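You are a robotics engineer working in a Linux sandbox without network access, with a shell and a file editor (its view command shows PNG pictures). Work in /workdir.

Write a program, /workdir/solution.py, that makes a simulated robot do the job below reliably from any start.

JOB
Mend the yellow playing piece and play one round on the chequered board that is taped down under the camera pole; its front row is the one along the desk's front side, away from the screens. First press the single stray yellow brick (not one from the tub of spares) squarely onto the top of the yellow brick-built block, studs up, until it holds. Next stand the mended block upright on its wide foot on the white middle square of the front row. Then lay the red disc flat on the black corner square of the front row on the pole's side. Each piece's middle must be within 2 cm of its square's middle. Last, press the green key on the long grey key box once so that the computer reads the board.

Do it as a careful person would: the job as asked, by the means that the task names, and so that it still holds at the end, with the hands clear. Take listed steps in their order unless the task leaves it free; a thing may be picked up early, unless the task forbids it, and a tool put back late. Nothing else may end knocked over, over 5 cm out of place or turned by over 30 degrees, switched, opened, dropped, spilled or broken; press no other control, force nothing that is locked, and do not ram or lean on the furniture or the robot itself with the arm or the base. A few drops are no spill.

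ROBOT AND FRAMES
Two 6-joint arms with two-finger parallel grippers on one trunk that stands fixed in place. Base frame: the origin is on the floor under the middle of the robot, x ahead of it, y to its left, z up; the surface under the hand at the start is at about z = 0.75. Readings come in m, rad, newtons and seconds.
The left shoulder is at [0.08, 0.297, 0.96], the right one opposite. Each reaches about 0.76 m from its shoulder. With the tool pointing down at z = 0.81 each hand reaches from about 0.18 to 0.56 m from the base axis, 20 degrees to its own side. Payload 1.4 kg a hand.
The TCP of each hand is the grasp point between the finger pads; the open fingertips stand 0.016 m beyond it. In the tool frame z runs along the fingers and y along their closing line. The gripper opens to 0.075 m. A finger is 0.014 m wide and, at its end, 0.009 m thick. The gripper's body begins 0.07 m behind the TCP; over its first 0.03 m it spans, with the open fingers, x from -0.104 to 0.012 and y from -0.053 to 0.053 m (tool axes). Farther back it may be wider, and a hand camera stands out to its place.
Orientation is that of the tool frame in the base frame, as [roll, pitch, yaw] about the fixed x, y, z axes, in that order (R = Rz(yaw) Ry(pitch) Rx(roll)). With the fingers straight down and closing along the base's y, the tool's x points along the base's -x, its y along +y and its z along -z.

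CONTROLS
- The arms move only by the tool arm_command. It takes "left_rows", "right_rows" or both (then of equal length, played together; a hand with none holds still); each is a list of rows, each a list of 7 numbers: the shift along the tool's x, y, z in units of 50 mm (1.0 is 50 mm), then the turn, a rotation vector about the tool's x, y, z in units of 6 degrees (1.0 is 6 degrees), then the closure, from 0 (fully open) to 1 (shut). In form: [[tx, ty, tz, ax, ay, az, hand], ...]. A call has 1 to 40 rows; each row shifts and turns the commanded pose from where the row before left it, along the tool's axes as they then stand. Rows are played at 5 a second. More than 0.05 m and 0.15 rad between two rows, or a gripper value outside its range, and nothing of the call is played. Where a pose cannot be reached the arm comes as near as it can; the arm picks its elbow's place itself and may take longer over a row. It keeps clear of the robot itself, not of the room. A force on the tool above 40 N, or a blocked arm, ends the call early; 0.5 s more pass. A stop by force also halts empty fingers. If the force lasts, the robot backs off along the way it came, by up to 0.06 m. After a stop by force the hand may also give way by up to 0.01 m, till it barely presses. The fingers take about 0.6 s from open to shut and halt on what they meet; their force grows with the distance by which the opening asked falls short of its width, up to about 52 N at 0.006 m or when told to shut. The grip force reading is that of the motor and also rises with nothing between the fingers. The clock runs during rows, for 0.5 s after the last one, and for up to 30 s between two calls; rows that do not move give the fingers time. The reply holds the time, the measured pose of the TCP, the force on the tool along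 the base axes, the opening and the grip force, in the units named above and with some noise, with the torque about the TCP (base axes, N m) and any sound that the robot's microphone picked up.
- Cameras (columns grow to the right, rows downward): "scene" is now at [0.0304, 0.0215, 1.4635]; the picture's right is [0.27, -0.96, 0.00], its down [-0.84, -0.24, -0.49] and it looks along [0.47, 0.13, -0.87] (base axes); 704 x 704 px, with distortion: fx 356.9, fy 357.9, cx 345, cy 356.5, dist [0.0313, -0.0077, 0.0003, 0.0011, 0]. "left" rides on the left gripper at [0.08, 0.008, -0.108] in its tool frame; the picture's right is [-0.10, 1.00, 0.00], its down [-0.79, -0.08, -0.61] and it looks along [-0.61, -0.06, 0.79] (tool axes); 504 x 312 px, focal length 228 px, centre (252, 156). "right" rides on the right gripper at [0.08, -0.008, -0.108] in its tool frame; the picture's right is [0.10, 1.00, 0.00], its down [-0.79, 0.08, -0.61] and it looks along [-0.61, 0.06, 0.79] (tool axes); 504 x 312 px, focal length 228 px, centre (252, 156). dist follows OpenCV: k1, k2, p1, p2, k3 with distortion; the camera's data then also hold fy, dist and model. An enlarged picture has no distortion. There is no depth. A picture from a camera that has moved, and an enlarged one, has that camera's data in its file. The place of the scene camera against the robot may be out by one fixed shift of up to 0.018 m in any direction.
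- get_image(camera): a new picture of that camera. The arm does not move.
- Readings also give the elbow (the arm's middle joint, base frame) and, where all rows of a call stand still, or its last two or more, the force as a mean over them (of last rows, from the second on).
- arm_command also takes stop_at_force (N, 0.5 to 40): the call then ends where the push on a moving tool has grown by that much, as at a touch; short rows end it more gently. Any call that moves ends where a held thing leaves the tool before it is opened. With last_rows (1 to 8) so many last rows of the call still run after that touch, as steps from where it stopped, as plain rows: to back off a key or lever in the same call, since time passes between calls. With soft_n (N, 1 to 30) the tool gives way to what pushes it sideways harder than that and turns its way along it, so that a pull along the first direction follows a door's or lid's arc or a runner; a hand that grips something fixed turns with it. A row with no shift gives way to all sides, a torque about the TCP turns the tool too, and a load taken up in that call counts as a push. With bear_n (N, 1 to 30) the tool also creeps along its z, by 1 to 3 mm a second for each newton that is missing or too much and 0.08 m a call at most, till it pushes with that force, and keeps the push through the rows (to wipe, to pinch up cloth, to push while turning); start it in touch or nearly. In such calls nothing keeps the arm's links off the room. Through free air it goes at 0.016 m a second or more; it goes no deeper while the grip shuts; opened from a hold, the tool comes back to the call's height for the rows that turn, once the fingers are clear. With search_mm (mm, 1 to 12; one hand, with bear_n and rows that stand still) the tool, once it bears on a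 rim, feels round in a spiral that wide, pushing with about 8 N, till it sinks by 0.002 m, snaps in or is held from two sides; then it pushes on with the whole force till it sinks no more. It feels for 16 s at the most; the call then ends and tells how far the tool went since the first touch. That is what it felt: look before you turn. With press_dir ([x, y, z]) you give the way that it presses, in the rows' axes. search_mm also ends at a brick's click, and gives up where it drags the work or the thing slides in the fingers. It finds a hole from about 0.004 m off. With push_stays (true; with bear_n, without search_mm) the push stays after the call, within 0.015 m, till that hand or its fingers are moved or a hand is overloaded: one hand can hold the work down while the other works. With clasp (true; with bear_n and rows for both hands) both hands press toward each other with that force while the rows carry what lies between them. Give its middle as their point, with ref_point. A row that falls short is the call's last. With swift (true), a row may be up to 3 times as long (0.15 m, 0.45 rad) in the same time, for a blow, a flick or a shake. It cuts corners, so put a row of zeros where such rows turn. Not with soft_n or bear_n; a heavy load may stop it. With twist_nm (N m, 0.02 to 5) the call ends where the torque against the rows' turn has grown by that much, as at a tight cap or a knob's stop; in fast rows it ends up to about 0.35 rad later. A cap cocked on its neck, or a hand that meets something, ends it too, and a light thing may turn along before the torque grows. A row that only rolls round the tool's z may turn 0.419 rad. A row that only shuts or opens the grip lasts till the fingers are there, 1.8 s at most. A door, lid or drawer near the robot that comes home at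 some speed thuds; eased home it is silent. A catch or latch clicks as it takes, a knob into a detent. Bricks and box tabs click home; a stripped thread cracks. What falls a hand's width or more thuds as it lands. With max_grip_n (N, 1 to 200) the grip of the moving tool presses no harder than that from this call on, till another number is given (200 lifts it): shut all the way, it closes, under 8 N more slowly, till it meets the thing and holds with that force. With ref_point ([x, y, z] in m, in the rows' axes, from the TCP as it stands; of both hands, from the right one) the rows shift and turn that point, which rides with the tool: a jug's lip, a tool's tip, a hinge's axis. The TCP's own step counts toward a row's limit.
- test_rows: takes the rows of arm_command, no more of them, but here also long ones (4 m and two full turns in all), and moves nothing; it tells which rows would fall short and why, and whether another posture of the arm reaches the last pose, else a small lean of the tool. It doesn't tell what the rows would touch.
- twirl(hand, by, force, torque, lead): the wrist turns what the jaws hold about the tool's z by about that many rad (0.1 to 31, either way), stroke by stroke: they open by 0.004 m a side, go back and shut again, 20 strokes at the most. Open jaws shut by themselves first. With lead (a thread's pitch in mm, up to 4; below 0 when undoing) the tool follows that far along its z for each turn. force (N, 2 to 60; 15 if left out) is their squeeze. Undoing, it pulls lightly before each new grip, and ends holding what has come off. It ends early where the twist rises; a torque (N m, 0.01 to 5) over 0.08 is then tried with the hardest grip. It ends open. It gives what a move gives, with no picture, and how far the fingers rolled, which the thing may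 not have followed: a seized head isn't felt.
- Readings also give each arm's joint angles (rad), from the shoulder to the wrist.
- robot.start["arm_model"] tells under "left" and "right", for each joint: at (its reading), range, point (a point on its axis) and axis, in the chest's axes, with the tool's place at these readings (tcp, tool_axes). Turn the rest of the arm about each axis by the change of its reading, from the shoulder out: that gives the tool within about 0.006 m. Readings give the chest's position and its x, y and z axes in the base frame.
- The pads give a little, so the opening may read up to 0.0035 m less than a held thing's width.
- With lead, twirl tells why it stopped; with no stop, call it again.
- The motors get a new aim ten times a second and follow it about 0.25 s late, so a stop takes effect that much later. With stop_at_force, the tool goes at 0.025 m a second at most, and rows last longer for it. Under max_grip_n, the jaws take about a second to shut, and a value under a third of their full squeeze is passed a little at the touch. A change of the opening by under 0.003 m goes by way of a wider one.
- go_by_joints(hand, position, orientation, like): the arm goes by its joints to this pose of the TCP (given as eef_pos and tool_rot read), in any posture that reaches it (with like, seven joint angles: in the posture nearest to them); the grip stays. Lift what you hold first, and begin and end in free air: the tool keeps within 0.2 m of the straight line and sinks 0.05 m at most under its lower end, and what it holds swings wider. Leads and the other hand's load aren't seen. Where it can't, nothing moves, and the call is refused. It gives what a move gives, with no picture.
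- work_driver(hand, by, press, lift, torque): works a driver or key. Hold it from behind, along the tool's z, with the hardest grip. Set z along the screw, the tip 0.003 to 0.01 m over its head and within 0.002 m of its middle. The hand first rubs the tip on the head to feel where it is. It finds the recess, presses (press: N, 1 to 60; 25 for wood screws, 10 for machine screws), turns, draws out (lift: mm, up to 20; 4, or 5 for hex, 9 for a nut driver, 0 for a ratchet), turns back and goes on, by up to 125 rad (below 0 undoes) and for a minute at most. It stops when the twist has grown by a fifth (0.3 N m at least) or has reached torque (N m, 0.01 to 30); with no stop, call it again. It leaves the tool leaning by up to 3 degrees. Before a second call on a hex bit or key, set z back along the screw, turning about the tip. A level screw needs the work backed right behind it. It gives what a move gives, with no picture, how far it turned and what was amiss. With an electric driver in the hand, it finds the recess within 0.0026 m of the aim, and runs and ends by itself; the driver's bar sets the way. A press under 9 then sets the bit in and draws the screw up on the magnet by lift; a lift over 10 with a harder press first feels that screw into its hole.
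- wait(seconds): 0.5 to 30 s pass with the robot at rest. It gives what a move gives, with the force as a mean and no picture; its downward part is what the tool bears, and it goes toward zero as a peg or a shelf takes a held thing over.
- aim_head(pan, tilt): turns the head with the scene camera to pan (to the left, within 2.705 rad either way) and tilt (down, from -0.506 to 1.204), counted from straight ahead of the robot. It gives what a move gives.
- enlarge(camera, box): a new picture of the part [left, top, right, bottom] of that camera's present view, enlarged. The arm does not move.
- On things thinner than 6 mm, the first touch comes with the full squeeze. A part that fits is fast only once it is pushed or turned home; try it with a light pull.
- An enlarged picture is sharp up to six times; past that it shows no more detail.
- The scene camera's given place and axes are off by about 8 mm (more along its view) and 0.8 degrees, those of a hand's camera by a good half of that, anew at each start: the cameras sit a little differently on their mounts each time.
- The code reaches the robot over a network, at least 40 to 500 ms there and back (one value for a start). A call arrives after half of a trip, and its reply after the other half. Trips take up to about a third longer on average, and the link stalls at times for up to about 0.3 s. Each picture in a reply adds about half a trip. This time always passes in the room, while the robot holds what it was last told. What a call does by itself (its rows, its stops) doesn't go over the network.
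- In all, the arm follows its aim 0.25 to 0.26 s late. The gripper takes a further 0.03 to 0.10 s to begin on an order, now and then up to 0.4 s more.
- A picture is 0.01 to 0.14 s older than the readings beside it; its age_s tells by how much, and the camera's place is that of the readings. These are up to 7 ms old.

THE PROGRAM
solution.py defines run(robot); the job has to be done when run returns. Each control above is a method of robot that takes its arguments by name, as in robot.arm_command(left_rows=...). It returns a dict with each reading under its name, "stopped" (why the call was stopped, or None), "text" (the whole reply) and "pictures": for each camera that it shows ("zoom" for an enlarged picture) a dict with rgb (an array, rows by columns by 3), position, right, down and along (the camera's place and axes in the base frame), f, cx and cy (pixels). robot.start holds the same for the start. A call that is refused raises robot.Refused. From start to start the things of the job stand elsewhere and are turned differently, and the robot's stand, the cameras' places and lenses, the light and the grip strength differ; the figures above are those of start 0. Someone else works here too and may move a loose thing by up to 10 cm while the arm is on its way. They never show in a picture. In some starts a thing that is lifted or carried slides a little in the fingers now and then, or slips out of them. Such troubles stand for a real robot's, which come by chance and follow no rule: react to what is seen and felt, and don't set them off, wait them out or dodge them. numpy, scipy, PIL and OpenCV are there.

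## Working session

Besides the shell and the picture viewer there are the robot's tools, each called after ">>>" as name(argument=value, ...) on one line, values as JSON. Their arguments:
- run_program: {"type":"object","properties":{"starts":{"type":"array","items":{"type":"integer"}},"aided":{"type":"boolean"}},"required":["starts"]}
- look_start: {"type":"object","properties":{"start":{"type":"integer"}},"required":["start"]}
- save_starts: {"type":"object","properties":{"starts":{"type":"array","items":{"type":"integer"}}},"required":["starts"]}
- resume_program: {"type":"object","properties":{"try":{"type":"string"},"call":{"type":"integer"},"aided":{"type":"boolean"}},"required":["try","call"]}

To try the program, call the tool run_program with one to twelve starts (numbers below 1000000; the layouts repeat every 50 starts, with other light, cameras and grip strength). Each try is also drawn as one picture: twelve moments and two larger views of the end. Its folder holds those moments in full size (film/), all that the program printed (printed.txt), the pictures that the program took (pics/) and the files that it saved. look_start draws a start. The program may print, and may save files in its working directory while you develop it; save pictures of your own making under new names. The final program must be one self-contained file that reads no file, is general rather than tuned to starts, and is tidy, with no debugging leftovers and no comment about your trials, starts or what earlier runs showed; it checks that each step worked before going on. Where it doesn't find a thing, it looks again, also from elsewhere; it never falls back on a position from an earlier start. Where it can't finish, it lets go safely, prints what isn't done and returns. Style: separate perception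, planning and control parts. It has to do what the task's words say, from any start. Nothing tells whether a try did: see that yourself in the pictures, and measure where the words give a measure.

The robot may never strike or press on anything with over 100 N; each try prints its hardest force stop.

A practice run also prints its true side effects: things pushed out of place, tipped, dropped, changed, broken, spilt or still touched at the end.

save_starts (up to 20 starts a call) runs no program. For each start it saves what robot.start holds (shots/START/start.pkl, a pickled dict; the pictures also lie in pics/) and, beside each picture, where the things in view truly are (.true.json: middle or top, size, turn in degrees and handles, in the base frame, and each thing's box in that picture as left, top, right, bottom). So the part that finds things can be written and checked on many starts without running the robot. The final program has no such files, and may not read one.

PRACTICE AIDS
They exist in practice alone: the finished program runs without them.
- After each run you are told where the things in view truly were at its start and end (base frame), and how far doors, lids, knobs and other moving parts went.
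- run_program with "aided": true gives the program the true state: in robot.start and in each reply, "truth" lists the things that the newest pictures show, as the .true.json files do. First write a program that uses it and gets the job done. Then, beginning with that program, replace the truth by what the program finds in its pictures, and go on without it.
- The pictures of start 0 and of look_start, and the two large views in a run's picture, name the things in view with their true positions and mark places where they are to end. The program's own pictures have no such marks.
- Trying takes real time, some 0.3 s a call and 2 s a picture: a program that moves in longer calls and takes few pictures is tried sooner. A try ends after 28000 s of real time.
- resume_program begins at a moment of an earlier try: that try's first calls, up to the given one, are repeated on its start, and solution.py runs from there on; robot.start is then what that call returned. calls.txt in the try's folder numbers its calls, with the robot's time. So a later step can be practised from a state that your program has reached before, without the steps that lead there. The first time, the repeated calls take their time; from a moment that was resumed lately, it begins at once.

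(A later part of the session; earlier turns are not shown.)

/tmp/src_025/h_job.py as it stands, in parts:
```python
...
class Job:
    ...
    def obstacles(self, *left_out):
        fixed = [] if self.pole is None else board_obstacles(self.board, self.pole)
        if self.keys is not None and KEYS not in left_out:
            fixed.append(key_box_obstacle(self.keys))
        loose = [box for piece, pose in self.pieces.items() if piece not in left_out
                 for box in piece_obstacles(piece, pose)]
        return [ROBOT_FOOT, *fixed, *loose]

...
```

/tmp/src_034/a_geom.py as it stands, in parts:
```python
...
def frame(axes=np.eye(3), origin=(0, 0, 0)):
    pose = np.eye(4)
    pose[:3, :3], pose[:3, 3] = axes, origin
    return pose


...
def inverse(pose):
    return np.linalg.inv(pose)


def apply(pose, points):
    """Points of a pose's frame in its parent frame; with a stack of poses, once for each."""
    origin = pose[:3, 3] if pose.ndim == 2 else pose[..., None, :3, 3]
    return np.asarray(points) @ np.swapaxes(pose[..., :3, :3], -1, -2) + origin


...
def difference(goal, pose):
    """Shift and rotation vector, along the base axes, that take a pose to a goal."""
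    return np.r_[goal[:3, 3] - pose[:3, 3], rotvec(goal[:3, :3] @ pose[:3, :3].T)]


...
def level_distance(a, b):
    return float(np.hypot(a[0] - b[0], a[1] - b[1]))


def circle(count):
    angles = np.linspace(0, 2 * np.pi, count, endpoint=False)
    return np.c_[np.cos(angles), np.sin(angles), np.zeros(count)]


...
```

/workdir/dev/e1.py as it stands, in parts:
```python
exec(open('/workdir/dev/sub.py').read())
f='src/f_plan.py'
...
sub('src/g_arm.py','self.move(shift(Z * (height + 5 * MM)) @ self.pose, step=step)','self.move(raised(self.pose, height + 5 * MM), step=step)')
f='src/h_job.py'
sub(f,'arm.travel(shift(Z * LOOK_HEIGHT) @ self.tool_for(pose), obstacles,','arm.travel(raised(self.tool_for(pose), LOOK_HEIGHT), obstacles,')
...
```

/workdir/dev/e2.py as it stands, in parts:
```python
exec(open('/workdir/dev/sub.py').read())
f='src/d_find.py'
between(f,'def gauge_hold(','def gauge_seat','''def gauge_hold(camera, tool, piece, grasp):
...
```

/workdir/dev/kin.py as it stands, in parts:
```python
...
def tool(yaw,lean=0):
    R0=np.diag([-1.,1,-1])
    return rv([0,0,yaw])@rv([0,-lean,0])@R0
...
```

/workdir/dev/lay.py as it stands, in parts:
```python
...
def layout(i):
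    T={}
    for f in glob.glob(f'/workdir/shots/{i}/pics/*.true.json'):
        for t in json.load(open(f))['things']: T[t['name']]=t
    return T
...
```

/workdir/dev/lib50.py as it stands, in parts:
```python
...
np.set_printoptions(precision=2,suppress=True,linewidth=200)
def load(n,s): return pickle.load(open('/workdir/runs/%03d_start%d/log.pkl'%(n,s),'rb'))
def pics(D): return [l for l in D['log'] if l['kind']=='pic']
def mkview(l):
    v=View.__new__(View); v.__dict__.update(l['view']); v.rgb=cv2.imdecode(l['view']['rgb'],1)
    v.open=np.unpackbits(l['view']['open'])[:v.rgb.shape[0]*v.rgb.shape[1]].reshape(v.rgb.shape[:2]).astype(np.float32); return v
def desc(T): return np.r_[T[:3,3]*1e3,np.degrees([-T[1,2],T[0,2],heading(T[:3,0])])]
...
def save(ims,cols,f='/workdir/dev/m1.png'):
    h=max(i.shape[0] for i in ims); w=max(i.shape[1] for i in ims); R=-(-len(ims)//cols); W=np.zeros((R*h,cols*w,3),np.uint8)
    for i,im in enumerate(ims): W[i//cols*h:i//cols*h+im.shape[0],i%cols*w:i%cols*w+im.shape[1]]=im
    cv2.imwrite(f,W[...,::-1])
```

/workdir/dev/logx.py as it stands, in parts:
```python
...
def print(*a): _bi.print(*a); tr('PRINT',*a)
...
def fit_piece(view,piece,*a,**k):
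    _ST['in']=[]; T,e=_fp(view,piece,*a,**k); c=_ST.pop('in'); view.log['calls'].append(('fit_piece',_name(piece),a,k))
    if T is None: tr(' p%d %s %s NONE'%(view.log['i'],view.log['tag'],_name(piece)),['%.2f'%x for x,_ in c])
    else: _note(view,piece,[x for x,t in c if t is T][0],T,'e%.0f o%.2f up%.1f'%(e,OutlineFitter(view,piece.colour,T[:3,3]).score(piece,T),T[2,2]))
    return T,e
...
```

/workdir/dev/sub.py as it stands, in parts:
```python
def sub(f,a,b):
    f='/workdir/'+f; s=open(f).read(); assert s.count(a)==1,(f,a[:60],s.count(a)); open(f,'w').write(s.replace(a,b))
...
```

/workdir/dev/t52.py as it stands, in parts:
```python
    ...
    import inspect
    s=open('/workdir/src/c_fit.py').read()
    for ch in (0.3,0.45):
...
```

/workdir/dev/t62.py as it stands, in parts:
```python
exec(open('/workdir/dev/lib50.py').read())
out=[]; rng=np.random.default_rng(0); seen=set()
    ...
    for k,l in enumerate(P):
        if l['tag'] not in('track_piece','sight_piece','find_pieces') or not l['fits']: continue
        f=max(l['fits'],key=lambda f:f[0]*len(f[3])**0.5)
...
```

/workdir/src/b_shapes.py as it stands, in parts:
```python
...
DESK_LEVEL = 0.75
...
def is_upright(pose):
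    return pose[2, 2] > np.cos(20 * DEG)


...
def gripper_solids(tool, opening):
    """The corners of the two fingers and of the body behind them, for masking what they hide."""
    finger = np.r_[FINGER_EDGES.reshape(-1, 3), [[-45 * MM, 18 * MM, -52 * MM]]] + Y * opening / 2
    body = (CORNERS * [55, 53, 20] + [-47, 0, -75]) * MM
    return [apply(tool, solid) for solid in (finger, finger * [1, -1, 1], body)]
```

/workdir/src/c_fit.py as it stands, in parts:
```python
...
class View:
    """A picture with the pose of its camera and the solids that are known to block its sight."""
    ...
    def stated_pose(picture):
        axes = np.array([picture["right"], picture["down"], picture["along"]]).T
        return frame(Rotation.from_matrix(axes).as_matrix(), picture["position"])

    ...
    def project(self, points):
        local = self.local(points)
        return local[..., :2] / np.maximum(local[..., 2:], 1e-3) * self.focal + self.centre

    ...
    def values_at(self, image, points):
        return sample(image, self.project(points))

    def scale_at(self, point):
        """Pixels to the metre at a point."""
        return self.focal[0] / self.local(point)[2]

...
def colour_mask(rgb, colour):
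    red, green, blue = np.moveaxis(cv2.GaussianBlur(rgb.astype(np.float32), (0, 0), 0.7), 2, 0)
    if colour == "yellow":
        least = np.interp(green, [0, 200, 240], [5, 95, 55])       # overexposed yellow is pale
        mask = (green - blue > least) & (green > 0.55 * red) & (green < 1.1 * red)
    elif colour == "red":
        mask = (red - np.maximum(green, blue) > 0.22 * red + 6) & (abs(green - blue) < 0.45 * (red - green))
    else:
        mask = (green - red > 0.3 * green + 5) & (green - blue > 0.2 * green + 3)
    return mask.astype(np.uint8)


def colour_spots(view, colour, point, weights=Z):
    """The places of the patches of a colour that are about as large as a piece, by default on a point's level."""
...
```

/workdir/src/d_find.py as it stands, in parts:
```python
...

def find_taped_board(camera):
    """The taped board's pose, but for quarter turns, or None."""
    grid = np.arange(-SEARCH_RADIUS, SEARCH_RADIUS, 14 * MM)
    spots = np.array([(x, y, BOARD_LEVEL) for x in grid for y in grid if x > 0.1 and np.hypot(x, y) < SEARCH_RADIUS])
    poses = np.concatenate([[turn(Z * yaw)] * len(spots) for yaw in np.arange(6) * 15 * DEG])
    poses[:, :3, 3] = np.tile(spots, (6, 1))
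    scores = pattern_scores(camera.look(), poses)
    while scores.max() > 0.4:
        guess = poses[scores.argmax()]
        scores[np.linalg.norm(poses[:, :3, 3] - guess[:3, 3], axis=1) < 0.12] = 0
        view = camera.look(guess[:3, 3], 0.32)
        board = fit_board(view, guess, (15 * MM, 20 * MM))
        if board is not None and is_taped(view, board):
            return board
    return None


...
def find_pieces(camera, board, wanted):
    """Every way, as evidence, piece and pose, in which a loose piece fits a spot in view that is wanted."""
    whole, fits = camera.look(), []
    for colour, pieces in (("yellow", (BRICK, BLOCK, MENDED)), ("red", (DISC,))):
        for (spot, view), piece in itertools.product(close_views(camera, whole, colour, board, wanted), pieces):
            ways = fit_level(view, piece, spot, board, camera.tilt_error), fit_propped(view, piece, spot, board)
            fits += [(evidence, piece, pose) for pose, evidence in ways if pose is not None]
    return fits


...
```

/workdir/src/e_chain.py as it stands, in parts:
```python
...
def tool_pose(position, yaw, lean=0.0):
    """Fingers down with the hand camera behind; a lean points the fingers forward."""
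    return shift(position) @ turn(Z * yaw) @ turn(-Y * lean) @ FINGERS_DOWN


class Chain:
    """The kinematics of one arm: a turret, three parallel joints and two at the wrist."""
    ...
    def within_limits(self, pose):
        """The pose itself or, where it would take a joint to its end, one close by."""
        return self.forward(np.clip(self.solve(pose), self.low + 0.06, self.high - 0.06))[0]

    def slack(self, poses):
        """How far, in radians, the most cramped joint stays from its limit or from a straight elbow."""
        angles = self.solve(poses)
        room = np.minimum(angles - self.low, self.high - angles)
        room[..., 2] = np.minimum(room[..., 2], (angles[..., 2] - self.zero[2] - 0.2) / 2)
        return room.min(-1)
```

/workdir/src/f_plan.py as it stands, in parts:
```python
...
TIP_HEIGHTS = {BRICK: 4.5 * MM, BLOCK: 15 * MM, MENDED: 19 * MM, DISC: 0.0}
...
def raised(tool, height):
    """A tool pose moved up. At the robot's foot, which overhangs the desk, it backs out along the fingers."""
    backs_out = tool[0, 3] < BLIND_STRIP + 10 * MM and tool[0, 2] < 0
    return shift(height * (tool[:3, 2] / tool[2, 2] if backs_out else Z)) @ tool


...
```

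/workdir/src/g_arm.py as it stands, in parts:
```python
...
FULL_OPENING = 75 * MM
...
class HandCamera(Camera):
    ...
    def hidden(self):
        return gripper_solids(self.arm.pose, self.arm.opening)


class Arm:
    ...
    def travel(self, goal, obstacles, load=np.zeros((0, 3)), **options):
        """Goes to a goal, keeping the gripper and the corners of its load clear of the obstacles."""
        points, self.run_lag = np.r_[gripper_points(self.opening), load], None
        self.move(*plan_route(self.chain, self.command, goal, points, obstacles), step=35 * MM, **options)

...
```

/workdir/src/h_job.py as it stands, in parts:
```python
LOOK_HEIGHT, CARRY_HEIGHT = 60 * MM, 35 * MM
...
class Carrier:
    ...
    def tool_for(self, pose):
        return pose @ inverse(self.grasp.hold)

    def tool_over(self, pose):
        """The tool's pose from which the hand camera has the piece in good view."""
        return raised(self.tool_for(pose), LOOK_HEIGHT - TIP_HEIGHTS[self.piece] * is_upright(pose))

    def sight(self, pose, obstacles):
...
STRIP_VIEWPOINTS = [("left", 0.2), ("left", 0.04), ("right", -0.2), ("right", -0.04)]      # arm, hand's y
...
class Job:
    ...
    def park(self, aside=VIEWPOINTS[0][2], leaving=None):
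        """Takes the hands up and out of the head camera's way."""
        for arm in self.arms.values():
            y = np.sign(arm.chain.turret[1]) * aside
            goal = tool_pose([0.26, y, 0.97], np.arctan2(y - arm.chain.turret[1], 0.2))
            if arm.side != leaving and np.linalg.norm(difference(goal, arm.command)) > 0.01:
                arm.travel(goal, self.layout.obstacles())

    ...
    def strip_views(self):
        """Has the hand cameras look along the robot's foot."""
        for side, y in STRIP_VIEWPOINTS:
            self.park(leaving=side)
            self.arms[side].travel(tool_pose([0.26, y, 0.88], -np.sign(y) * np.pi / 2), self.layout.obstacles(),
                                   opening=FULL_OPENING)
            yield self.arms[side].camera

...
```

```bash
cd /workdir; cat > dev/t63.py <<'E'
import pickle,numpy as np,itertools
np.set_printoptions(precision=2,suppress=True,linewidth=200)
O=pickle.load(open('dev/px.pkl','rb'))
def ev(name,sel,f,show=0):
    S=[o for o in O if sel(o)]; A=np.array([o[4] for o in S]); B=np.array([o[5] for o in S])
    a,b=f(*np.moveaxis(A,2,0)).mean(1),f(*np.moveaxis(B,2,0)).mean(1); s=a-b
    print(name,len(S),'score',np.percentile(s,[0,0.2,1,3,10,50]),'in',np.percentile(a,[0,0.2,1,3]),'rim',np.percentile(b,[97,99,99.8,100]))
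    for i in np.argsort(s)[:show]: print('   ',S[i][:4],'%.2f %.2f'%(a[i],b[i]))
red=lambda o:o[3]=='DISC'; yel=lambda o:o[3]!='DISC'
ev('red now',red,lambda r,g,b:(r-np.maximum(g,b)>0.22*r+6)&(abs(g-b)<0.45*(r-g)),5)
for k,c in itertools.product((0.1,0.15,0.22,0.3),(6,12,16,20,25)):
    ev('red %.2f %d'%(k,c),red,lambda r,g,b:(r-np.maximum(g,b)>k*r+c)&(abs(g-b)<0.45*(r-g)))
ev('yel now',yel,lambda r,g,b:(g-b>np.interp(g,[0,200,240],[5,95,55]))&(g>0.55*r)&(g<1.1*r),12)
for c,k,lo in itertools.product((3,5,8),(95,85,75,65),(0.55,0.48)):
    ev('yel %d %d %.2f'%(c,k,lo),yel,lambda r,g,b:(g-b>np.interp(g,[0,200,240],[c,k,55]))&(g>lo*r)&(g<1.1*r))
E
python3 dev/t63.py
```

```text
red now 1060 score [0.62 0.64 0.68 0.75 0.94 1.  ] in [0.96 0.99 0.99 1.  ] rim [0.25 0.31 0.36 0.38]
    ('056_start160', 44, 'track_piece', 'DISC') 1.00 0.38
    ('030_start39', 45, 'track_piece', 'DISC') 1.00 0.36
    ('056_start151', 58, 'track_piece', 'DISC') 1.00 0.36
    ('057_start168', 54, 'track_piece', 'DISC') 1.00 0.36
    ('033_start55', 51, 'track_piece', 'DISC') 1.00 0.35
red 0.10 6 1060 score [0.24 0.28 0.54 0.61 0.73 1.  ] in [0.96 0.99 1.   1.  ] rim [0.38 0.46 0.72 0.76]
red 0.10 12 1060 score [0.64 0.67 0.71 0.85 0.99 1.  ] in [0.96 0.98 0.99 1.  ] rim [0.15 0.29 0.33 0.36]
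red 0.10 16 1060 score [0.7  0.72 0.8  0.96 0.99 1.  ] in [0.95 0.97 0.98 0.99] rim [0.03 0.2  0.27 0.3 ]
red 0.10 20 1060 score [0.77 0.8  0.94 0.97 0.99 1.  ] in [0.94 0.95 0.97 0.98] rim [0.   0.05 0.19 0.22]
red 0.10 25 1060 score [0.81 0.87 0.93 0.97 0.98 1.  ] in [0.87 0.89 0.94 0.97] rim [0.   0.   0.01 0.17]
red 0.15 6 1060 score [0.26 0.38 0.59 0.66 0.81 1.  ] in [0.96 0.99 1.   1.  ] rim [0.34 0.41 0.62 0.74]
red 0.15 12 1060 score [0.66 0.69 0.74 0.9  0.99 1.  ] in [0.96 0.98 0.99 0.99] rim [0.1  0.26 0.31 0.34]
red 0.15 16 1060 score [0.73 0.77 0.88 0.97 0.99 1.  ] in [0.95 0.97 0.98 0.99] rim [0.01 0.12 0.23 0.26]
red 0.15 20 1060 score [0.79 0.88 0.95 0.97 0.99 1.  ] in [0.94 0.94 0.97 0.98] rim [0.   0.   0.11 0.19]
red 0.15 25 1060 score [0.84 0.86 0.93 0.96 0.98 1.  ] in [0.84 0.86 0.93 0.96] rim [0.  0.  0.  0.1]
red 0.22 6 1060 score [0.62 0.64 0.68 0.75 0.94 1.  ] in [0.96 0.99 0.99 1.  ] rim [0.25 0.31 0.36 0.38]
red 0.22 12 1060 score [0.72 0.76 0.82 0.97 0.99 1.  ] in [0.95 0.97 0.99 0.99] rim [0.02 0.18 0.24 0.27]
red 0.22 16 1060 score [0.79 0.85 0.96 0.98 0.99 1.  ] in [0.94 0.96 0.97 0.98] rim [0.   0.02 0.13 0.18]
red 0.22 20 1060 score [0.85 0.9  0.94 0.97 0.98 1.  ] in [0.9  0.9  0.95 0.97] rim [0.   0.   0.   0.13]
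red 0.22 25 1060 score [0.79 0.82 0.9  0.94 0.97 1.  ] in [0.79 0.82 0.9  0.94] rim [0. 0. 0. 0.]
red 0.30 6 1060 score [0.68 0.7  0.74 0.89 0.99 1.  ] in [0.96 0.98 0.99 0.99] rim [0.11 0.25 0.29 0.31]
red 0.30 12 1060 score [0.8  0.84 0.94 0.98 0.99 1.  ] in [0.94 0.96 0.98 0.98] rim [0.   0.03 0.14 0.17]
red 0.30 16 1060 score [0.86 0.92 0.95 0.97 0.98 1.  ] in [0.92 0.93 0.95 0.97] rim [0.   0.   0.01 0.09]
red 0.30 20 1060 score [0.79 0.83 0.92 0.95 0.97 1.  ] in [0.79 0.83 0.92 0.95] rim [0. 0. 0. 0.]
red 0.30 25 1060 score [0.42 0.54 0.82 0.91 0.96 0.99] in [0.42 0.54 0.82 0.91] rim [0. 0. 0. 0.]
yel now 2162 score [0.35 0.67 0.83 0.88 0.93 0.99] in [0.66 0.79 0.86 0.89] rim [0.   0.05 0.3  0.65]
    ('044_start8', 42, 'sight_piece', 'BRICK') 1.00 0.65
    ('044_start8', 44, 'track_piece', 'BRICK') 0.94 0.52
    ('044_start8', 43, 'track_piece', 'BRICK') 0.99 0.53
    ('041_start5', 41, 'sight_piece', 'BRICK') 1.00 0.35
    ('058_start184', 80, 'track_piece', 'BLOCK') 0.66 0.00
    ('041_start5', 42, 'track_piece', 'BRICK') 1.00 0.31
    ('041_start5', 43, 'track_piece', 'BRICK') 1.00 0.28
    ('030_start61', 32, 'track_piece', 'MENDED') 0.96 0.23
    ('045_start84', 13, 'track_piece', 'BLOCK') 0.73 0.00
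    ('058_start184', 81, 'track_piece', 'BLOCK') 0.74 0.00
    ('056_start151', 15, 'track_piece', 'BRICK') 0.74 0.00
    ('056_start156', 12, 'track_piece', 'BRICK') 0.98 0.21
yel 3 95 0.55 2162 score [0.34 0.68 0.81 0.88 0.93 0.99] in [0.75 0.82 0.87 0.9 ] rim [0.01 0.1  0.3  0.66]
yel 3 95 0.48 2162 score [0.34 0.68 0.82 0.88 0.93 0.99] in [0.77 0.83 0.87 0.9 ] rim [0.01 0.1  0.31 0.66]
yel 3 85 0.55 2162 score [0.33 0.63 0.8  0.89 0.95 0.99] in [0.75 0.86 0.89 0.92] rim [0.04 0.19 0.36 0.67]
yel 3 85 0.48 2162 score [0.33 0.63 0.8  0.89 0.95 1.  ] in [0.83 0.87 0.9  0.92] rim [0.04 0.19 0.37 0.67]
yel 3 75 0.55 2162 score [0.33 0.6  0.76 0.89 0.96 1.  ] in [0.75 0.9  0.92 0.94] rim [0.09 0.22 0.39 0.67]
yel 3 75 0.48 2162 score [0.32 0.6  0.76 0.89 0.96 1.  ] in [0.87 0.9  0.92 0.94] rim [0.09 0.22 0.39 0.68]
yel 3 65 0.55 2162 score [0.32 0.56 0.73 0.83 0.95 1.  ] in [0.75 0.91 0.94 0.96] rim [0.15 0.27 0.43 0.68]
yel 3 65 0.48 2162 score [0.32 0.56 0.73 0.84 0.95 1.  ] in [0.91 0.92 0.94 0.97] rim [0.15 0.27 0.44 0.68]
yel 5 95 0.55 2162 score [0.35 0.67 0.83 0.88 0.93 0.99] in [0.66 0.79 0.86 0.89] rim [0.   0.05 0.3  0.65]
yel 5 95 0.48 2162 score [0.35 0.67 0.84 0.88 0.93 0.99] in [0.66 0.8  0.86 0.89] rim [0.   0.05 0.3  0.65]
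yel 5 85 0.55 2162 score [0.34 0.69 0.83 0.9  0.95 0.99] in [0.75 0.85 0.88 0.91] rim [0.01 0.13 0.3  0.66]
yel 5 85 0.48 2162 score [0.34 0.69 0.84 0.9  0.95 0.99] in [0.8  0.86 0.89 0.91] rim [0.01 0.13 0.31 0.66]
yel 5 75 0.55 2162 score [0.34 0.68 0.79 0.91 0.96 1.  ] in [0.75 0.89 0.91 0.93] rim [0.02 0.19 0.31 0.66]
yel 5 75 0.48 2162 score [0.34 0.68 0.8  0.91 0.97 1.  ] in [0.85 0.9  0.91 0.94] rim [0.02 0.19 0.32 0.66]
yel 5 65 0.55 2162 score [0.33 0.62 0.76 0.91 0.97 1.  ] in [0.75 0.91 0.93 0.96] rim [0.05 0.23 0.38 0.67]
yel 5 65 0.48 2162 score [0.33 0.62 0.76 0.91 0.98 1.  ] in [0.89 0.91 0.93 0.97] rim [0.05 0.23 0.38 0.67]
yel 8 95 0.55 2162 score [0.35 0.62 0.81 0.87 0.92 0.99] in [0.54 0.71 0.85 0.88] rim [0.   0.01 0.3  0.65]
yel 8 95 0.48 2162 score [0.35 0.62 0.82 0.88 0.93 0.99] in [0.54 0.71 0.85 0.88] rim [0.   0.01 0.3  0.65]
yel 8 85 0.55 2162 score [0.35 0.68 0.85 0.89 0.94 0.99] in [0.67 0.79 0.87 0.9 ] rim [0.   0.03 0.3  0.65]
yel 8 85 0.48 2162 score [0.35 0.68 0.85 0.89 0.95 0.99] in [0.68 0.81 0.87 0.9 ] rim [0.   0.03 0.31 0.65]
yel 8 75 0.55 2162 score [0.34 0.69 0.84 0.91 0.96 1.  ] in [0.75 0.85 0.9  0.92] rim [0.   0.11 0.3  0.66]
yel 8 75 0.48 2162 score [0.34 0.69 0.85 0.91 0.97 1.  ] in [0.79 0.86 0.9  0.93] rim [0.   0.11 0.31 0.66]
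yel 8 65 0.55 2162 score [0.34 0.7  0.82 0.92 0.97 1.  ] in [0.75 0.89 0.92 0.95] rim [0.01 0.17 0.3  0.66]
yel 8 65 0.48 2162 score [0.34 0.69 0.82 0.92 0.98 1.  ] in [0.86 0.9  0.92 0.95] rim [0.01 0.17 0.31 0.66]
```

```bash
cd /workdir; cat > dev/t64.py <<'E'
exec(open('/workdir/dev/lib50.py').read())
old=colour_mask
def new(rgb, colour):
    red, green, blue = np.moveaxis(cv2.GaussianBlur(rgb.astype(np.float32), (0, 0), 0.7), 2, 0)
    if colour == "yellow":
        least = np.interp(green, [0, 200, 240], [6, 80, 55])
        mask = (green - blue > least) & (green > 0.5 * red) & (green < 1.1 * red)
    else:
        mask = (red - np.maximum(green, blue) > 0.25 * red + 15) & (abs(green - blue) < 0.45 * (red - green))
    return mask.astype(np.uint8)
seen=set(); n=0; ims=[]; st=defaultdict(int)
for d in sorted(glob.glob('runs/0[4-5]*_start*'),reverse=True):
    s=int(d.split('start')[1].split('_')[0])
    if s in seen: continue
    try: D=pickle.load(open(d+'/log.pkl','rb')); P=pics(D)
    except Exception as e: continue
    seen.add(s); board=[f[1] for l in P if l['tag']=='find_taped_board' for f in l['fits']]
    for k,l in enumerate(P):
        if l['tag'] not in('sight_piece','find_pieces') or l.get('at',[1]) not in((),[]): continue
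        v=mkview(l); n+=1
        for c in('yellow','red'):
            R=[]
            for f in(old,new):
                colour_mask=f; R.append([p for p in colour_spots(v,c,Z*(DESK_LEVEL+0.01)) if 0.1<p[0]<0.62 and abs(p[1]-0.0)<0.33])
            for nm,A,B in(('lost',R[0],R[1]),('added',R[1],R[0])):
                for p in A:
                    if not any(np.linalg.norm(p-q)<0.008 for q in B):
                        st[nm,c,l['cam']=='scene']+=1
                        if st[nm,c,s]<1 and len(ims)<60:
                            st[nm,c,s]+=1; u=v.project(p).astype(int); im=np.pad(v.rgb,((60,60),(60,60),(0,0)))[u[1]:u[1]+120,u[0]:u[0]+120]; im=cv2.resize(im,(200,200)); cv2.circle(im,(100,100),3,(0,255,255),-1)
                            cv2.putText(im,'%s %s %d p%d'%(nm,c[0],s,k),(2,14),0,0.5,(0,255,0),1); ims.append(im)
print(n,{k:v for k,v in st.items() if isinstance(k[2],bool)}); save(ims,10)
E
time python3 dev/t64.py
```

```text
794 {('lost', 'red', False): 25, ('added', 'yellow', False): 4, ('added', 'yellow', True): 5, ('added', 'red', True): 74, ('lost', 'yellow', False): 1, ('lost', 'red', True): 14}
real	0m37.312s
user	0m31.493s
sys	0m7.165s
```

View /workdir/dev/m1.png

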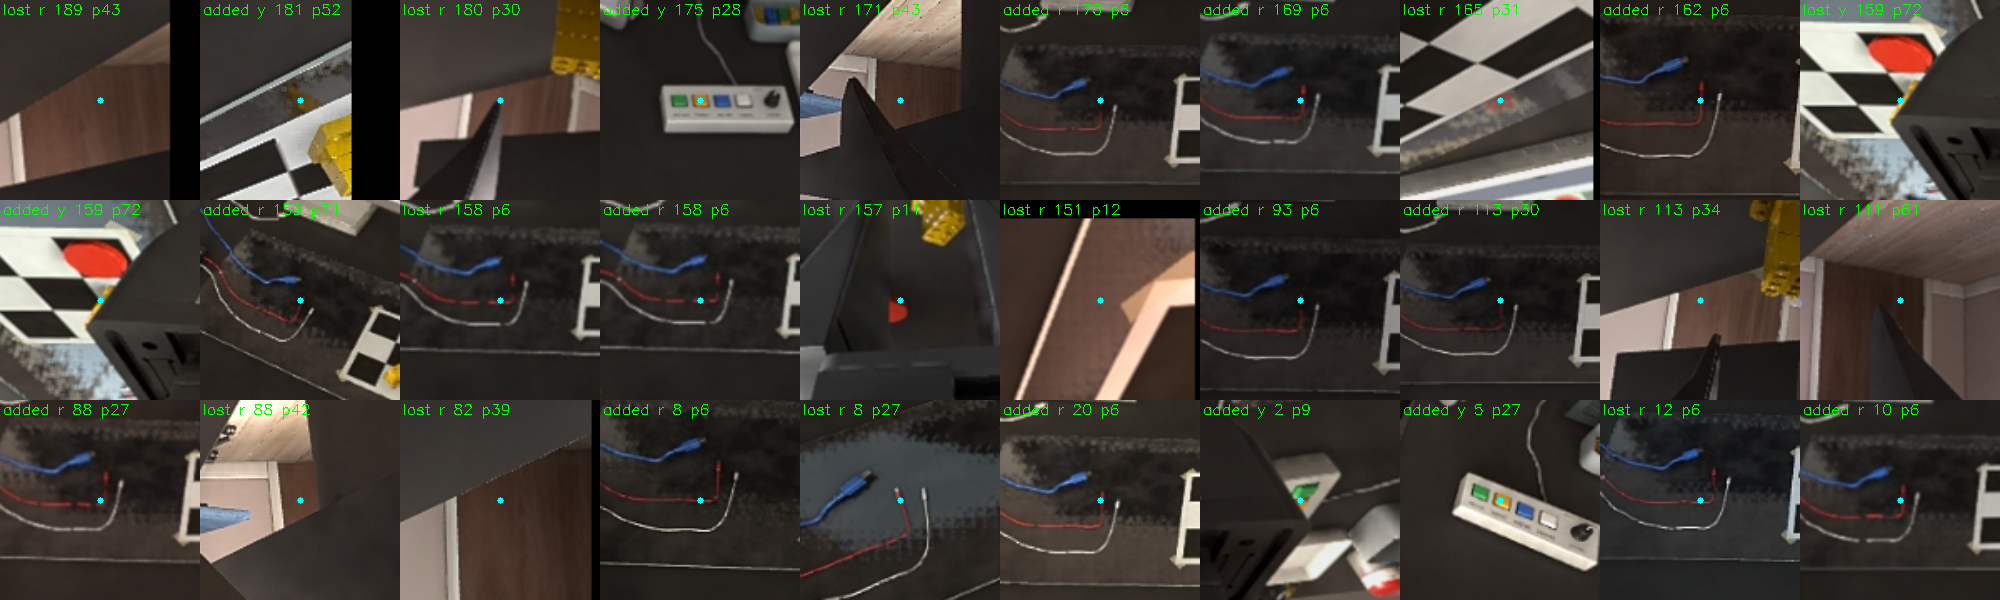

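```bash
cd /workdir; cat > dev/t65.py <<'E'
exec(open('/workdir/dev/lib50.py').read())
D=load(58,184); S=D['start']
for op in (0.075,0.0):
  best=None
  for side,y in STRIP_VIEWPOINTS:
    lens=S['pictures'][side]; t0=frame(Rotation.from_euler('xyz',S[side+'_tool_rot']).as_matrix(),S[side+'_eef_pos'])
    mount=inverse(t0)@View.stated_pose(lens); tool=tool_pose([0.26,y,0.88],-np.sign(y)*np.pi/2)
    v=View(lens,tool@mount,gripper_solids(tool,op))
    ys=np.arange(-0.36,0.361,0.03); xs=[0.16,0.18,0.2,0.22,0.24]
    M=np.zeros((len(xs),len(ys)))
    for i,x in enumerate(xs):
      for j,yy in enumerate(ys):
        pts=np.array(list(itertools.product(np.linspace(-.018,.018,5),np.linspace(-.018,.018,5),[0,0.015,0.03])))+[x,yy,0.75]
        M[i,j]=v.values_at(v.open,pts).mean()*(level_distance([x,yy,0],v.origin)<0.3)
    print(op,side,y); print('\n'.join(''.join('%2d'%min(int(m*10),9) if m>0.05 else ' .' for m in r) for r in M))
    best=M if best is None else np.maximum(best,M)
  print(op,'ALL'); print('\n'.join(''.join('%2d'%min(int(m*10),9) if m>0.05 else ' .' for m in r) for r in best))
E
python3 dev/t65.py; python3 - <<'E'
import glob,json
for d in sorted(glob.glob('/workdir/shots/*'),key=lambda d:int(d.split('/')[-1])):
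    for f in glob.glob(d+'/pics/*.true.json')+glob.glob(d+'/*.true.json'):
        pass
print(len(glob.glob('/workdir/shots/*')))
E
grep -h -m1 -A3 "strip_views" runs/05[5-8]_*/trace.txt | cut -c1-160; for f in $(grep -l strip_views runs/0[3-5]*/trace.txt); do echo $f; done | sed 's/.*start//; s/\/.*//' | awk '{print $1%50}' | sort -n | uniq -c
```

```text
0.075 left 0.2
 . . . . . . . . . . . . 3 3 2 0 1 8 9 9 9 6 . . .
 . . . . . . . . . . . . 6 8 6 4 3 7 9 9 9 6 . . .
 . . . . . . . . . . . . 7 9 9 9 7 8 9 9 9 6 . . .
 . . . . . . . . . . . . 7 9 9 9 9 9 9 9 9 5 . . .
 . . . . . . . . . . . . 7 9 9 9 9 9 9 9 9 4 . . .
0.075 left 0.04
 . . . . . . . 4 3 1 . 3 9 9 9 9 4 . . . . . . . .
 . . . . . . . 7 7 5 4 4 8 9 9 9 4 . . . . . . . .
 . . . . . . . 8 9 9 8 7 9 9 9 9 3 . . . . . . . .
 . . . . . . . 8 9 9 9 9 9 9 9 9 3 . . . . . . . .
 . . . . . . . 8 9 9 9 9 9 9 9 9 2 . . . . . . . .
0.075 right -0.2
 . . . 6 9 9 9 8 2 . 1 3 . . . . . . . . . . . . .
 . . . 6 9 9 9 7 3 4 6 7 6 . . . . . . . . . . . .
 . . . 6 9 9 9 8 7 9 9 9 7 . . . . . . . . . . . .
 . . . 5 9 9 9 9 9 9 9 9 7 . . . . . . . . . . . .
 . . . 5 9 9 9 9 9 9 9 9 7 . . . . . . . . . . . .
0.075 right -0.04
 . . . . . . . . 4 9 9 9 9 3 . 1 2 3 . . . . . . .
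 . . . . . . . . 4 9 9 9 8 4 4 5 7 7 . . . . . . .
 . . . . . . . . 4 9 9 9 9 7 8 9 9 8 . . . . . . .
 . . . . . . . . 3 9 9 9 9 9 9 9 9 8 . . . . . . .
 . . . . . . . . 2 9 9 9 9 9 9 9 9 8 . . . . . . .
0.075 ALL
 . . . 6 9 9 9 8 4 9 9 9 9 9 9 9 4 8 9 9 9 6 . . .
 . . . 6 9 9 9 7 7 9 9 9 8 9 9 9 7 7 9 9 9 6 . . .
 . . . 6 9 9 9 8 9 9 9 9 9 9 9 9 9 8 9 9 9 6 . . .
 . . . 5 9 9 9 9 9 9 9 9 9 9 9 9 9 9 9 9 9 5 . . .
 . . . 5 9 9 9 9 9 9 9 9 9 9 9 9 9 9 9 9 9 4 . . .
0.0 left 0.2
 . . . . . . . . . . . . 5 9 9 9 9 9 9 9 9 6 . . .
 . . . . . . . . . . . . 2 4 6 9 9 9 9 9 9 6 . . .
 . . . . . . . . . . . . . . 2 6 9 9 9 9 9 6 . . .
 . . . . . . . . . . . . . . . 2 6 9 9 9 9 5 . . .
 . . . . . . . . . . . . . . . . 1 7 9 9 9 4 . . .
0.0 left 0.04
 . . . . . . . 7 9 9 9 9 9 9 9 9 4 . . . . . . . .
 . . . . . . . 3 5 7 9 9 9 9 9 9 4 . . . . . . . .
 . . . . . . . . 0 3 7 9 9 9 9 9 3 . . . . . . . .
 . . . . . . . . . . 3 7 9 9 9 9 3 . . . . . . . .
 . . . . . . . . . . . 3 9 9 9 9 2 . . . . . . . .
0.0 right -0.2
 . . . 6 9 9 9 9 9 9 9 9 . . . . . . . . . . . . .
 . . . 6 9 9 9 9 9 9 7 5 3 . . . . . . . . . . . .
 . . . 6 9 9 9 9 9 6 2 0 . . . . . . . . . . . . .
 . . . 5 9 9 9 9 6 2 . . . . . . . . . . . . . . .
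 . . . 5 9 9 9 7 2 . . . . . . . . . . . . . . . .
0.0 right -0.04
 . . . . . . . . 4 9 9 9 9 9 9 9 9 7 . . . . . . .
 . . . . . . . . 4 9 9 9 9 9 9 8 5 3 . . . . . . .
 . . . . . . . . 4 9 9 9 9 9 8 4 1 . . . . . . . .
 . . . . . . . . 3 9 9 9 9 7 3 0 . . . . . . . . .
 . . . . . . . . 2 9 9 9 9 3 . . . . . . . . . . .
0.0 ALL
 . . . 6 9 9 9 9 9 9 9 9 9 9 9 9 9 9 9 9 9 6 . . .
 . . . 6 9 9 9 9 9 9 9 9 9 9 9 9 9 9 9 9 9 6 . . .
 . . . 6 9 9 9 9 9 9 9 9 9 9 9 9 9 9 9 9 9 6 . . .
 . . . 5 9 9 9 9 6 9 9 9 9 9 9 9 6 9 9 9 9 5 . . .
 . . . 5 9 9 9 7 2 9 9 9 9 9 9 9 2 7 9 9 9 4 . . .
50
  m20 l travel<strip_views t36 [260.8 199.9 881.2] F0.7 op75.0   
 p10 find_pieces BRICK NONE ['0.51', '0.49', '0.67', '0.60']
 p10 find_pieces e174 o0.93 up1.0 BLOCK 0.66 [192.   65.4 747.1   1.5   2.9 106. ]
 p10 find_pieces MENDED NONE ['0.51', '0.43', '0.44', '0.45']
--
  m193 l travel<strip_views t309 [261.  200.8 884.4] F1.8 op74.8   
explain_fits None
  m195 l travel<strip_views t313 [260.4  40.9 882. ] F-0.8 op74.8   
explain_fits None
--
  m146 l travel<strip_views t223 [261.9 200.3 880.5] F0.6 op75.0   
explain_fits None
  m148 l travel<strip_views t226 [258.7  41.3 881.3] F-0.8 op75.0   
 p47 find_pieces e80 o0.94 up1.0 DISC 0.89 [ 202.3 -138.2  760.9   -0.8    0.8    0.1]
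--
  m21 l travel<strip_views t47 [260.8 200.  880.4] F1.0 op75.0   
 p11 find_pieces e26 o0.69 up1.0 BRICK 0.65 [186.8  88.9 746.2  -1.    0.9 115. ]
 p11 find_pieces e249 o0.95 up1.0 BLOCK 0.74 [180.5  88.5 749.5   0.2   0.9 114. ]
 p11 find_pieces e178 o0.94 up1.0 MENDED 0.63 [181.2  90.5 751.1   1.3  -0.5  23.7]
      2 1
      3 2
      1 3
      1 5
      4 8
      1 9
      1 19
      1 23
      2 34
```

```bash
cd /workdir; python3 - <<'E'
import glob,re,numpy as np
np.set_printoptions(precision=1,suppress=True,linewidth=200)
for f in sorted(glob.glob('runs/05[5-8]_*/trace.txt')):
    L=open(f).read().split('\n'); seq=[]; cur=None
    for i,l in enumerate(L):
        if 'rise<pick_up' in l: cur=[]; seq.append(cur)
        if l.startswith('gauge_hold [') and 'DISC' in L[i-1]: cur.append([float(x) for x in l[12:-1].split()])
    for c in seq:
        if c:
            c=np.array(c); d=c[:,[0,2]]-c[0,[0,2]]
            if abs(d).max()>0.7: print(f[5:18],c[0,[0,2,4]],*d[1:])
E
```

```text
055_start111/ [ -7.6 -16.5  37.2] [-0.1  0.3] [-0.3  0.8]
055_start113/ [ -5.6 -13.6  29.7] [ 0.4 -0.8] [ 0.7 -1.3]
055_start117/ [ -3.7 -16.7  24.7] [-1.1 -2.4] [-1.2 -2.6]
055_start123/ [ -9.9 -11.1  41.8] [-1.3  0.9] [-0.8  0. ]
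055_start124/ [ -7.4 -13.7  37.5] [-1.   1.8] [-0.2  0.4]
055_start147/ [ -0.7 -16.7  19.8] [0.  0.2] [ 0.4 -0.8]
055_start47/t [ -2.4 -15.8  19.7] [ 1.3 -2. ] [ 0.2 -0.4]
055_start49/t [ -6.6 -13.   37.5] [-2.7 -1.1] [-1.7 -2.7]
055_start93/t [ -2.9 -17.9  27.8] [-0.9  1.7] [-0.5  1.2]
055_start97/t [ -2.7 -13.8  20.8] [ 1.1 -1.5] [ 0.8 -1.3]
056_start150/ [ -1.4 -14.8  20.3] [ 0.  -0.1] [-1.3 -3.6]
056_start151/ [ -1.8 -16.9  19.4] [ 0.7 -0.7] [ 0.8 -1.2]
056_start152/ [ -4.7 -17.9  32.7] [0.  0.4] [-1.4  2.8]
056_start153/ [ -2.9 -17.2  28.3] [-1.1  2. ] [-0.7  1.4]
056_start154/ [ -7.3 -13.8  38. ] [ 0.7 -1.1] [ 0.9 -1.5]
056_start155/ [ -9.2 -12.2  41.7] [ 1.2 -1.9] [ 1.3 -2.1]
056_start156/ [ -4.9 -16.5  37.3] [-8.4 11.7] [-6.2  6.3]
056_start157/ [  1.9 -15.  -11.3] [ 0.6 -5. ] [ 0.8 -5.5]
056_start158/ [ -5.3 -15.2  29.6] [ 0.8 -1.1] [ 0.9 -1.2]
056_start159/ [ -5.6 -15.3  33.6] [ 0.8 -1.3] [ 0.5 -1. ]
056_start160/ [ -5.7 -15.   34.1] [ 1.1 -1.7] [ 1.  -1.6]
057_start164/ [ -3.3 -17.1  23.5] [-0.6  1.2] [ 0.4 -0.6]
057_start165/ [ -3.4 -17.3  32.6] [-0.8  1.1] [-0.2  0.2]
057_start166/ [  1.2 -17.7  18.9] [-1.3 -2.6] [-0.9 -3.4]
057_start168/ [ -6.9 -15.2  41.5] [-2.4  2.9] [-1.5  1.5]
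057_start170/ [ -2.8 -16.6  24.8] [ 0.1 -0.3] [ 0.4 -0.9]
057_start171/ [ -6.4 -14.1  40.8] [-5.3  3.6] [-2.2 -5.1]
057_start172/ [ -3.7 -16.6  23.9] [-0.6  1. ] [-0.9  1.5]
057_start175/ [ -6.1 -15.2  41.1] [-1.3  1.9] [-0.6  1. ]
057_start176/ [ -3.  -16.2  28. ] [-0.5  1.2] [-0.2  0.7]
057_start177/ [ -3.2 -15.9  19.7] [ 0.4 -0.3] [ 0.9 -1.5]
058_start179/ [ -2.8 -16.6  19.9] [ 0.7 -0.6] [-0.6 -2.9]
058_start180/ [ -3.  -15.   24.8] [ 0.5 -0.5] [ 2.2 -3.3]
058_start181/ [ -4.1 -16.5  24.7] [-0.5  0.8] [ 0.5 -1. ]
058_start183/ [ -2.5 -16.6  19.5] [-2.6 -2.8] [-1.7 -4.5]
058_start184/ [ -2.9 -17.   19.5] [ 0.9 -1.2] [ 0.9 -1.2]
058_start186/ [ -1.7 -16.1  20.5] [-0.4 -4.6] [-0.9 -4.1]
058_start187/ [ -6.4 -14.6  40.7] [ 0.2 -0.1] [-3.6  7.4]
058_start189/ [ -7.5 -14.7  41.2] [-1.4  2.3] [-1.5  2.4]
058_start190/ [ -3.3 -16.9  23.6] [-1.2 -1.6]
058_start190/ [ -8.3 -13.9  33.7] [ 0.6 -1.3] [ 0.8 -1.8]
058_start191/ [ -4.  -15.8  25.3] [ 0.  -0.1] [ 0.8 -1.6]
```

```bash
cd /workdir; cat > dev/p60.py <<'E'
exec(open('/workdir/dev/sub.py').read())
sub('src/c_fit.py','[5, 95, 55])       # overexposed','[6, 80, 55])       # overexposed')
sub('src/c_fit.py','(green > 0.55 * red)','(green > 0.5 * red)')
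sub('src/c_fit.py','> 0.22 * red + 6)','> 0.25 * red + 15)')
sub('src/c_fit.py','''    def scale_at(self, point):''','''    def shows(self, points):
        """Whether most of the points are in the picture and not hidden."""
        return self.values_at(self.open, points).mean() > 0.7

    def scale_at(self, point):''')
sub('src/d_find.py','''            fits += [(evidence, piece, pose) for pose, evidence in ways if pose is not None]
''','''            fits += [(evidence, piece, pose) for pose, evidence in ways
                     if pose is not None and view.shows(apply(pose, piece.corners))]
''')
sub('src/h_job.py','''        """Has the hand cameras look along the robot's foot."""
        for side, y in STRIP_VIEWPOINTS:
            self.park(leaving=side)
            self.arms[side].travel(tool_pose([0.26, y, 0.88], -np.sign(y) * np.pi / 2), self.layout.obstacles(),
                                   opening=FULL_OPENING)
''','''        """Has the hand cameras look along the robot's foot, past shut fingers and between open ones."""
        for (side, y), opening in itertools.product(STRIP_VIEWPOINTS, (0, FULL_OPENING)):
            self.park(leaving=side)
            self.arms[side].travel(tool_pose([0.26, y, 0.88], -np.sign(y) * np.pi / 2), self.layout.obstacles(),
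                                   opening=opening)
''')
sub('src/h_job.py','''        return raised(self.tool_for(pose), LOOK_HEIGHT - TIP_HEIGHTS[self.piece] * is_upright(pose))
''','''        height = LOOK_HEIGHT - TIP_HEIGHTS[self.piece] * is_upright(pose)
        return self.arm.chain.within_limits(raised(self.tool_for(pose), height))
''')
E
python3 dev/p60.py; diff -r src old/src_055; sed -n 1,125p src/b_shapes.py; cat dev/mk.sh
```

```text
diff -r src/c_fit.py old/src_055/c_fit.py
67,70d66
<     def shows(self, points):
<         """Whether most of the points are in the picture and not hidden."""
<         return self.values_at(self.open, points).mean() > 0.7
< 
217,218c213,214
<         least = np.interp(green, [0, 200, 240], [6, 80, 55])       # overexposed yellow is pale
<         mask = (green - blue > least) & (green > 0.5 * red) & (green < 1.1 * red)
---
>         least = np.interp(green, [0, 200, 240], [5, 95, 55])       # overexposed yellow is pale
>         mask = (green - blue > least) & (green > 0.55 * red) & (green < 1.1 * red)
220c216
<         mask = (red - np.maximum(green, blue) > 0.25 * red + 15) & (abs(green - blue) < 0.45 * (red - green))
---
>         mask = (red - np.maximum(green, blue) > 0.22 * red + 6) & (abs(green - blue) < 0.45 * (red - green))
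diff -r src/d_find.py old/src_055/d_find.py
135,136c135
<             fits += [(evidence, piece, pose) for pose, evidence in ways
<                      if pose is not None and view.shows(apply(pose, piece.corners))]
---
>             fits += [(evidence, piece, pose) for pose, evidence in ways if pose is not None]
diff -r src/h_job.py old/src_055/h_job.py
31,32c31
<         height = LOOK_HEIGHT - TIP_HEIGHTS[self.piece] * is_upright(pose)
<         return self.arm.chain.within_limits(raised(self.tool_for(pose), height))
---
>         return raised(self.tool_for(pose), LOOK_HEIGHT - TIP_HEIGHTS[self.piece] * is_upright(pose))
227,228c226,227
<         """Has the hand cameras look along the robot's foot, past shut fingers and between open ones."""
<         for (side, y), opening in itertools.product(STRIP_VIEWPOINTS, (0, FULL_OPENING)):
---
>         """Has the hand cameras look along the robot's foot."""
>         for side, y in STRIP_VIEWPOINTS:
231c230
<                                    opening=opening)
---
>                                    opening=FULL_OPENING)


# ======================================================================================
# Perception: what the things look like
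# ======================================================================================

DESK_LEVEL = 0.75
BOARD_LEVEL = DESK_LEVEL + 3 * MM
KEY_BOX_LEVEL = DESK_LEVEL + 30 * MM

STUD_PITCH, BRICK_WALL = 8 * MM, 1.2 * MM
BRICK_SIZE = np.array([31.8, 15.8, 9.6]) * MM
DISC_RADIUS, DISC_HEIGHT = 24.5 * MM, 6 * MM
SQUARE = np.array([59, 58]) * MM               # in depth, along a row
PAPER = 1.5 * SQUARE + 11 * MM                 # half the board with its white margin
MAT_FRONT = 146 * MM                           # from the board's middle to the front edge of the mat under it
KEY_PITCH, KEY_RECESS, KEY_CAP, KEY_HEIGHT = 34 * MM, 25.5 * MM, 20.6 * MM, 5 * MM


def line_edge(a, b, spacing, facing):
    """An edge is a stack of points, their tangents and the way they face (zero for any way)."""
    points = np.linspace(a, b, int(np.linalg.norm(b - a) / spacing) + 2)[1:-1]
    return np.stack(np.broadcast_arrays(points, unit(b - a), facing))


def ring_edge(middle, radius, count, facing):
    ring = circle(count)
    return np.stack(np.broadcast_arrays(middle + radius * ring, np.cross(ring, Z), facing))


def box_edges(middle, size, spacing=0.9 * MM, facing=0 * Z):
    corners = np.unique(middle + CORNERS * size / 2, axis=0)
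    return [line_edge(a, b, spacing, facing) for a, b in itertools.combinations(corners, 2)
            if np.count_nonzero(a != b) == 1]


class Shape:
    """A rigid thing as its edges and the boxes (middle, size) that can hide them."""

    def __init__(self, edges, boxes=(), middle=(0, 0, 0)):
        self.points, self.tangents, self.facing = np.concatenate(edges, 1)
        self.boxes, self.middle = boxes, np.array(middle, float)

    def visible_edges(self, pose, eye):
        """Points and tangents, in the shape's frame, of the edges that an eye can see."""
        sight = unit(apply(inverse(pose), eye) - self.points) + 1e-9
        seen = (dot(self.facing, sight) > 0.12) | ~self.facing.any(1)
        for middle, size in self.boxes:
            near = (middle - size / 2 + 1e-5 - self.points) / sight
            far = (middle + size / 2 - 1e-5 - self.points) / sight
            enters, leaves = np.minimum(near, far).max(1), np.maximum(near, far).min(1)
            seen &= ~((enters < leaves) & (leaves > 0))
        return self.points[seen], self.tangents[seen]


class Piece(Shape):
    """A loose thing. Its origin lies in the middle of its underside.

    `solids` are the corners of its convex parts and `attitudes` the turns in which it can lie,
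    upright first. `widths` pairs each axis along which it can be pinched with its width there.
    """

    def __init__(self, name, colour, height, edges, boxes, solids, widths, downs, symmetry):
        super().__init__(edges, boxes, Z * height / 2)
        self.name, self.colour, self.height = name, colour, height
        self.solids, self.corners = solids, np.concatenate(solids)
        self.span = np.linalg.norm(np.ptp(self.corners, axis=0))
        self.widths, self.symmetry = widths, symmetry
        self.attitudes = [np.eye(4)] + [turn(unit(np.cross(Z, down) + 1e-9 * X) * np.arccos(-unit(down)[2]))
                                        for down in downs]

    def placed(self, pose):
        return [apply(pose, solid) for solid in self.solids]

    def bottom(self, pose):
        return apply(pose, self.corners)[:, 2].min()

    def top(self, pose):
        return apply(pose, self.corners)[:, 2].max()

    def beside(self, other, pose):
        """The piece with the outline that it has when another lies close by, at a pose in the piece's frame."""
        merged = copy.copy(self)
        merged.solids = self.solids + other.placed(pose)
        return merged

    def resting(self, attitude, spot):
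        """The pose in which the piece lies on a spot, turned as the attitude is."""
        middle = apply(attitude, self.middle)
        return shift(spot - [middle[0], middle[1], self.bottom(attitude)]) @ attitude

    def settled(self, pose, spot):
        """The resting pose on a spot that is nearest to a measured pose."""
        mirrored = [attitude[2, :3] * [side, side, 1] for attitude in self.attitudes for side in (1, -1)]
        up = pose[:3, :3] @ max(mirrored, key=lambda axis: axis @ pose[2, :3])
        return self.resting(turn(np.cross(up, Z)) @ frame(pose[:3, :3]), spot)

    def slant(self, pose):
        """The turn by which a measured pose is off the nearest resting one."""
        return difference(pose, self.settled(pose, np.zeros(3)))[3:]

    def resting_poses(self, spot):
        """Every way in which the piece can lie on a spot."""
        poses = []
        for attitude in self.attitudes:
            period = self.symmetry if abs(attitude[2, 2]) > 0.99 else 2 * np.pi
            poses += [self.resting(turn(Z * yaw) @ attitude, spot) for yaw in np.arange(0, period, 10 * DEG)]
        return poses


def is_upright(pose):
    return pose[2, 2] > np.cos(20 * DEG)


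def brick_piece(name, storeys):
    """The single brick (no storeys), or a foot of two bricks with so many storeys on it."""
    height = (storeys + 1) * BRICK_SIZE[2]
    columns = STUD_PITCH * np.array([-1.5, -0.5, 0.5, 1.5])
    studs = [(x, y, height) for x in columns for y in columns[1:3]]
    seats = [(0, 0, level * BRICK_SIZE[2]) for level in range(bool(storeys), storeys + 1)]
    if storeys:
        seats += [(0, -STUD_PITCH, 0), (0, STUD_PITCH, 0)]
        studs += [(x, y, BRICK_SIZE[2]) for x in columns for y in columns[::3]]
    boxes = [(seat + Z * BRICK_SIZE[2] / 2, BRICK_SIZE) for seat in seats]
    solids = [middle + CORNERS * size / 2 for middle, size in boxes]
#!/bin/bash
# mk.sh [experiment] : builds solution.py (with the logger)
cd /workdir; cat src/*.py ${1:+dev/rs.py dev/$1} dev/logx.py > solution.py; python3 -c "import ast;ast.parse(open('solution.py').read())"
```

```bash
cd /workdir; cat > dev/t66.py <<'E'
exec(open('/workdir/dev/lib50.py').read())
for n,s in eval(sys.argv[1]):
    D=load(n,s)
    if s==184:
        ch=Chain(D['start'],'left'); e=[]
        for l in pics(D):
            if l['cam']=='left' and ch.slack(l['tool'][None])[0]>0.06: e.append(abs(difference(ch.within_limits(l['tool']),l['tool'])))
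        print('within_limits error',np.max(e,0)*1e3)
    for k,l in enumerate(pics(D)):
        if l['tag'] not in('track_piece','sight_piece','gauge_seat') : continue
        for c in l['calls']:
            if c[0]!='fit_piece' or l['tag']=='gauge_seat': continue
            v=mkview(l); pc=globals()[c[1]]; T,e=fit_piece(v,pc,*c[2],**c[3])
            olds=[f[1] for f in l['fits']]
            if T is None:
                if olds and len(l['calls'])==1: print(s,k,l['tag'],c[1],'LOST')
            elif not olds: print(s,k,l['tag'],c[1],'NEW e%.0f'%e,desc(T))
            else:
                d=min((difference(T,o) for o in olds),key=lambda d:np.linalg.norm(d[:3]))
                if np.linalg.norm(d[:3])>0.001: print(s,k,l['tag'],c[1],'moved',d[:3]*1e3,np.degrees(d[3:]))
E
(python3 dev/t66.py "[(58,184),(57,168),(56,155),(56,160),(58,189),(55,123)]" > dev/o1.txt &) ; python3 dev/t66.py "[(56,151),(57,171),(57,177),(55,111),(55,93),(58,187)]"; sleep 15; cat dev/o1.txt
```

```text
within_limits error [0.04 0.06 0.01 0.08 0.07 0.04]
184 14 track_piece BLOCK NEW e70 [178.47  87.13 750.48   0.44  -0.27 114.19]
184 16 sight_piece BLOCK NEW e68 [178.44  87.16 751.06   0.54  -0.23 114.16]
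184 46 track_piece BLOCK NEW e76 [178.58  87.26 750.98   0.66  -0.52 114.16]
184 48 sight_piece BLOCK NEW e64 [178.54  87.25 751.23   0.71  -0.48 114.2 ]
184 63 track_piece BLOCK NEW e67 [178.82  87.29 750.53   0.59  -0.4  114.18]
184 65 sight_piece BLOCK NEW e66 [178.75  87.2  751.06   0.32  -0.42 114.24]
```

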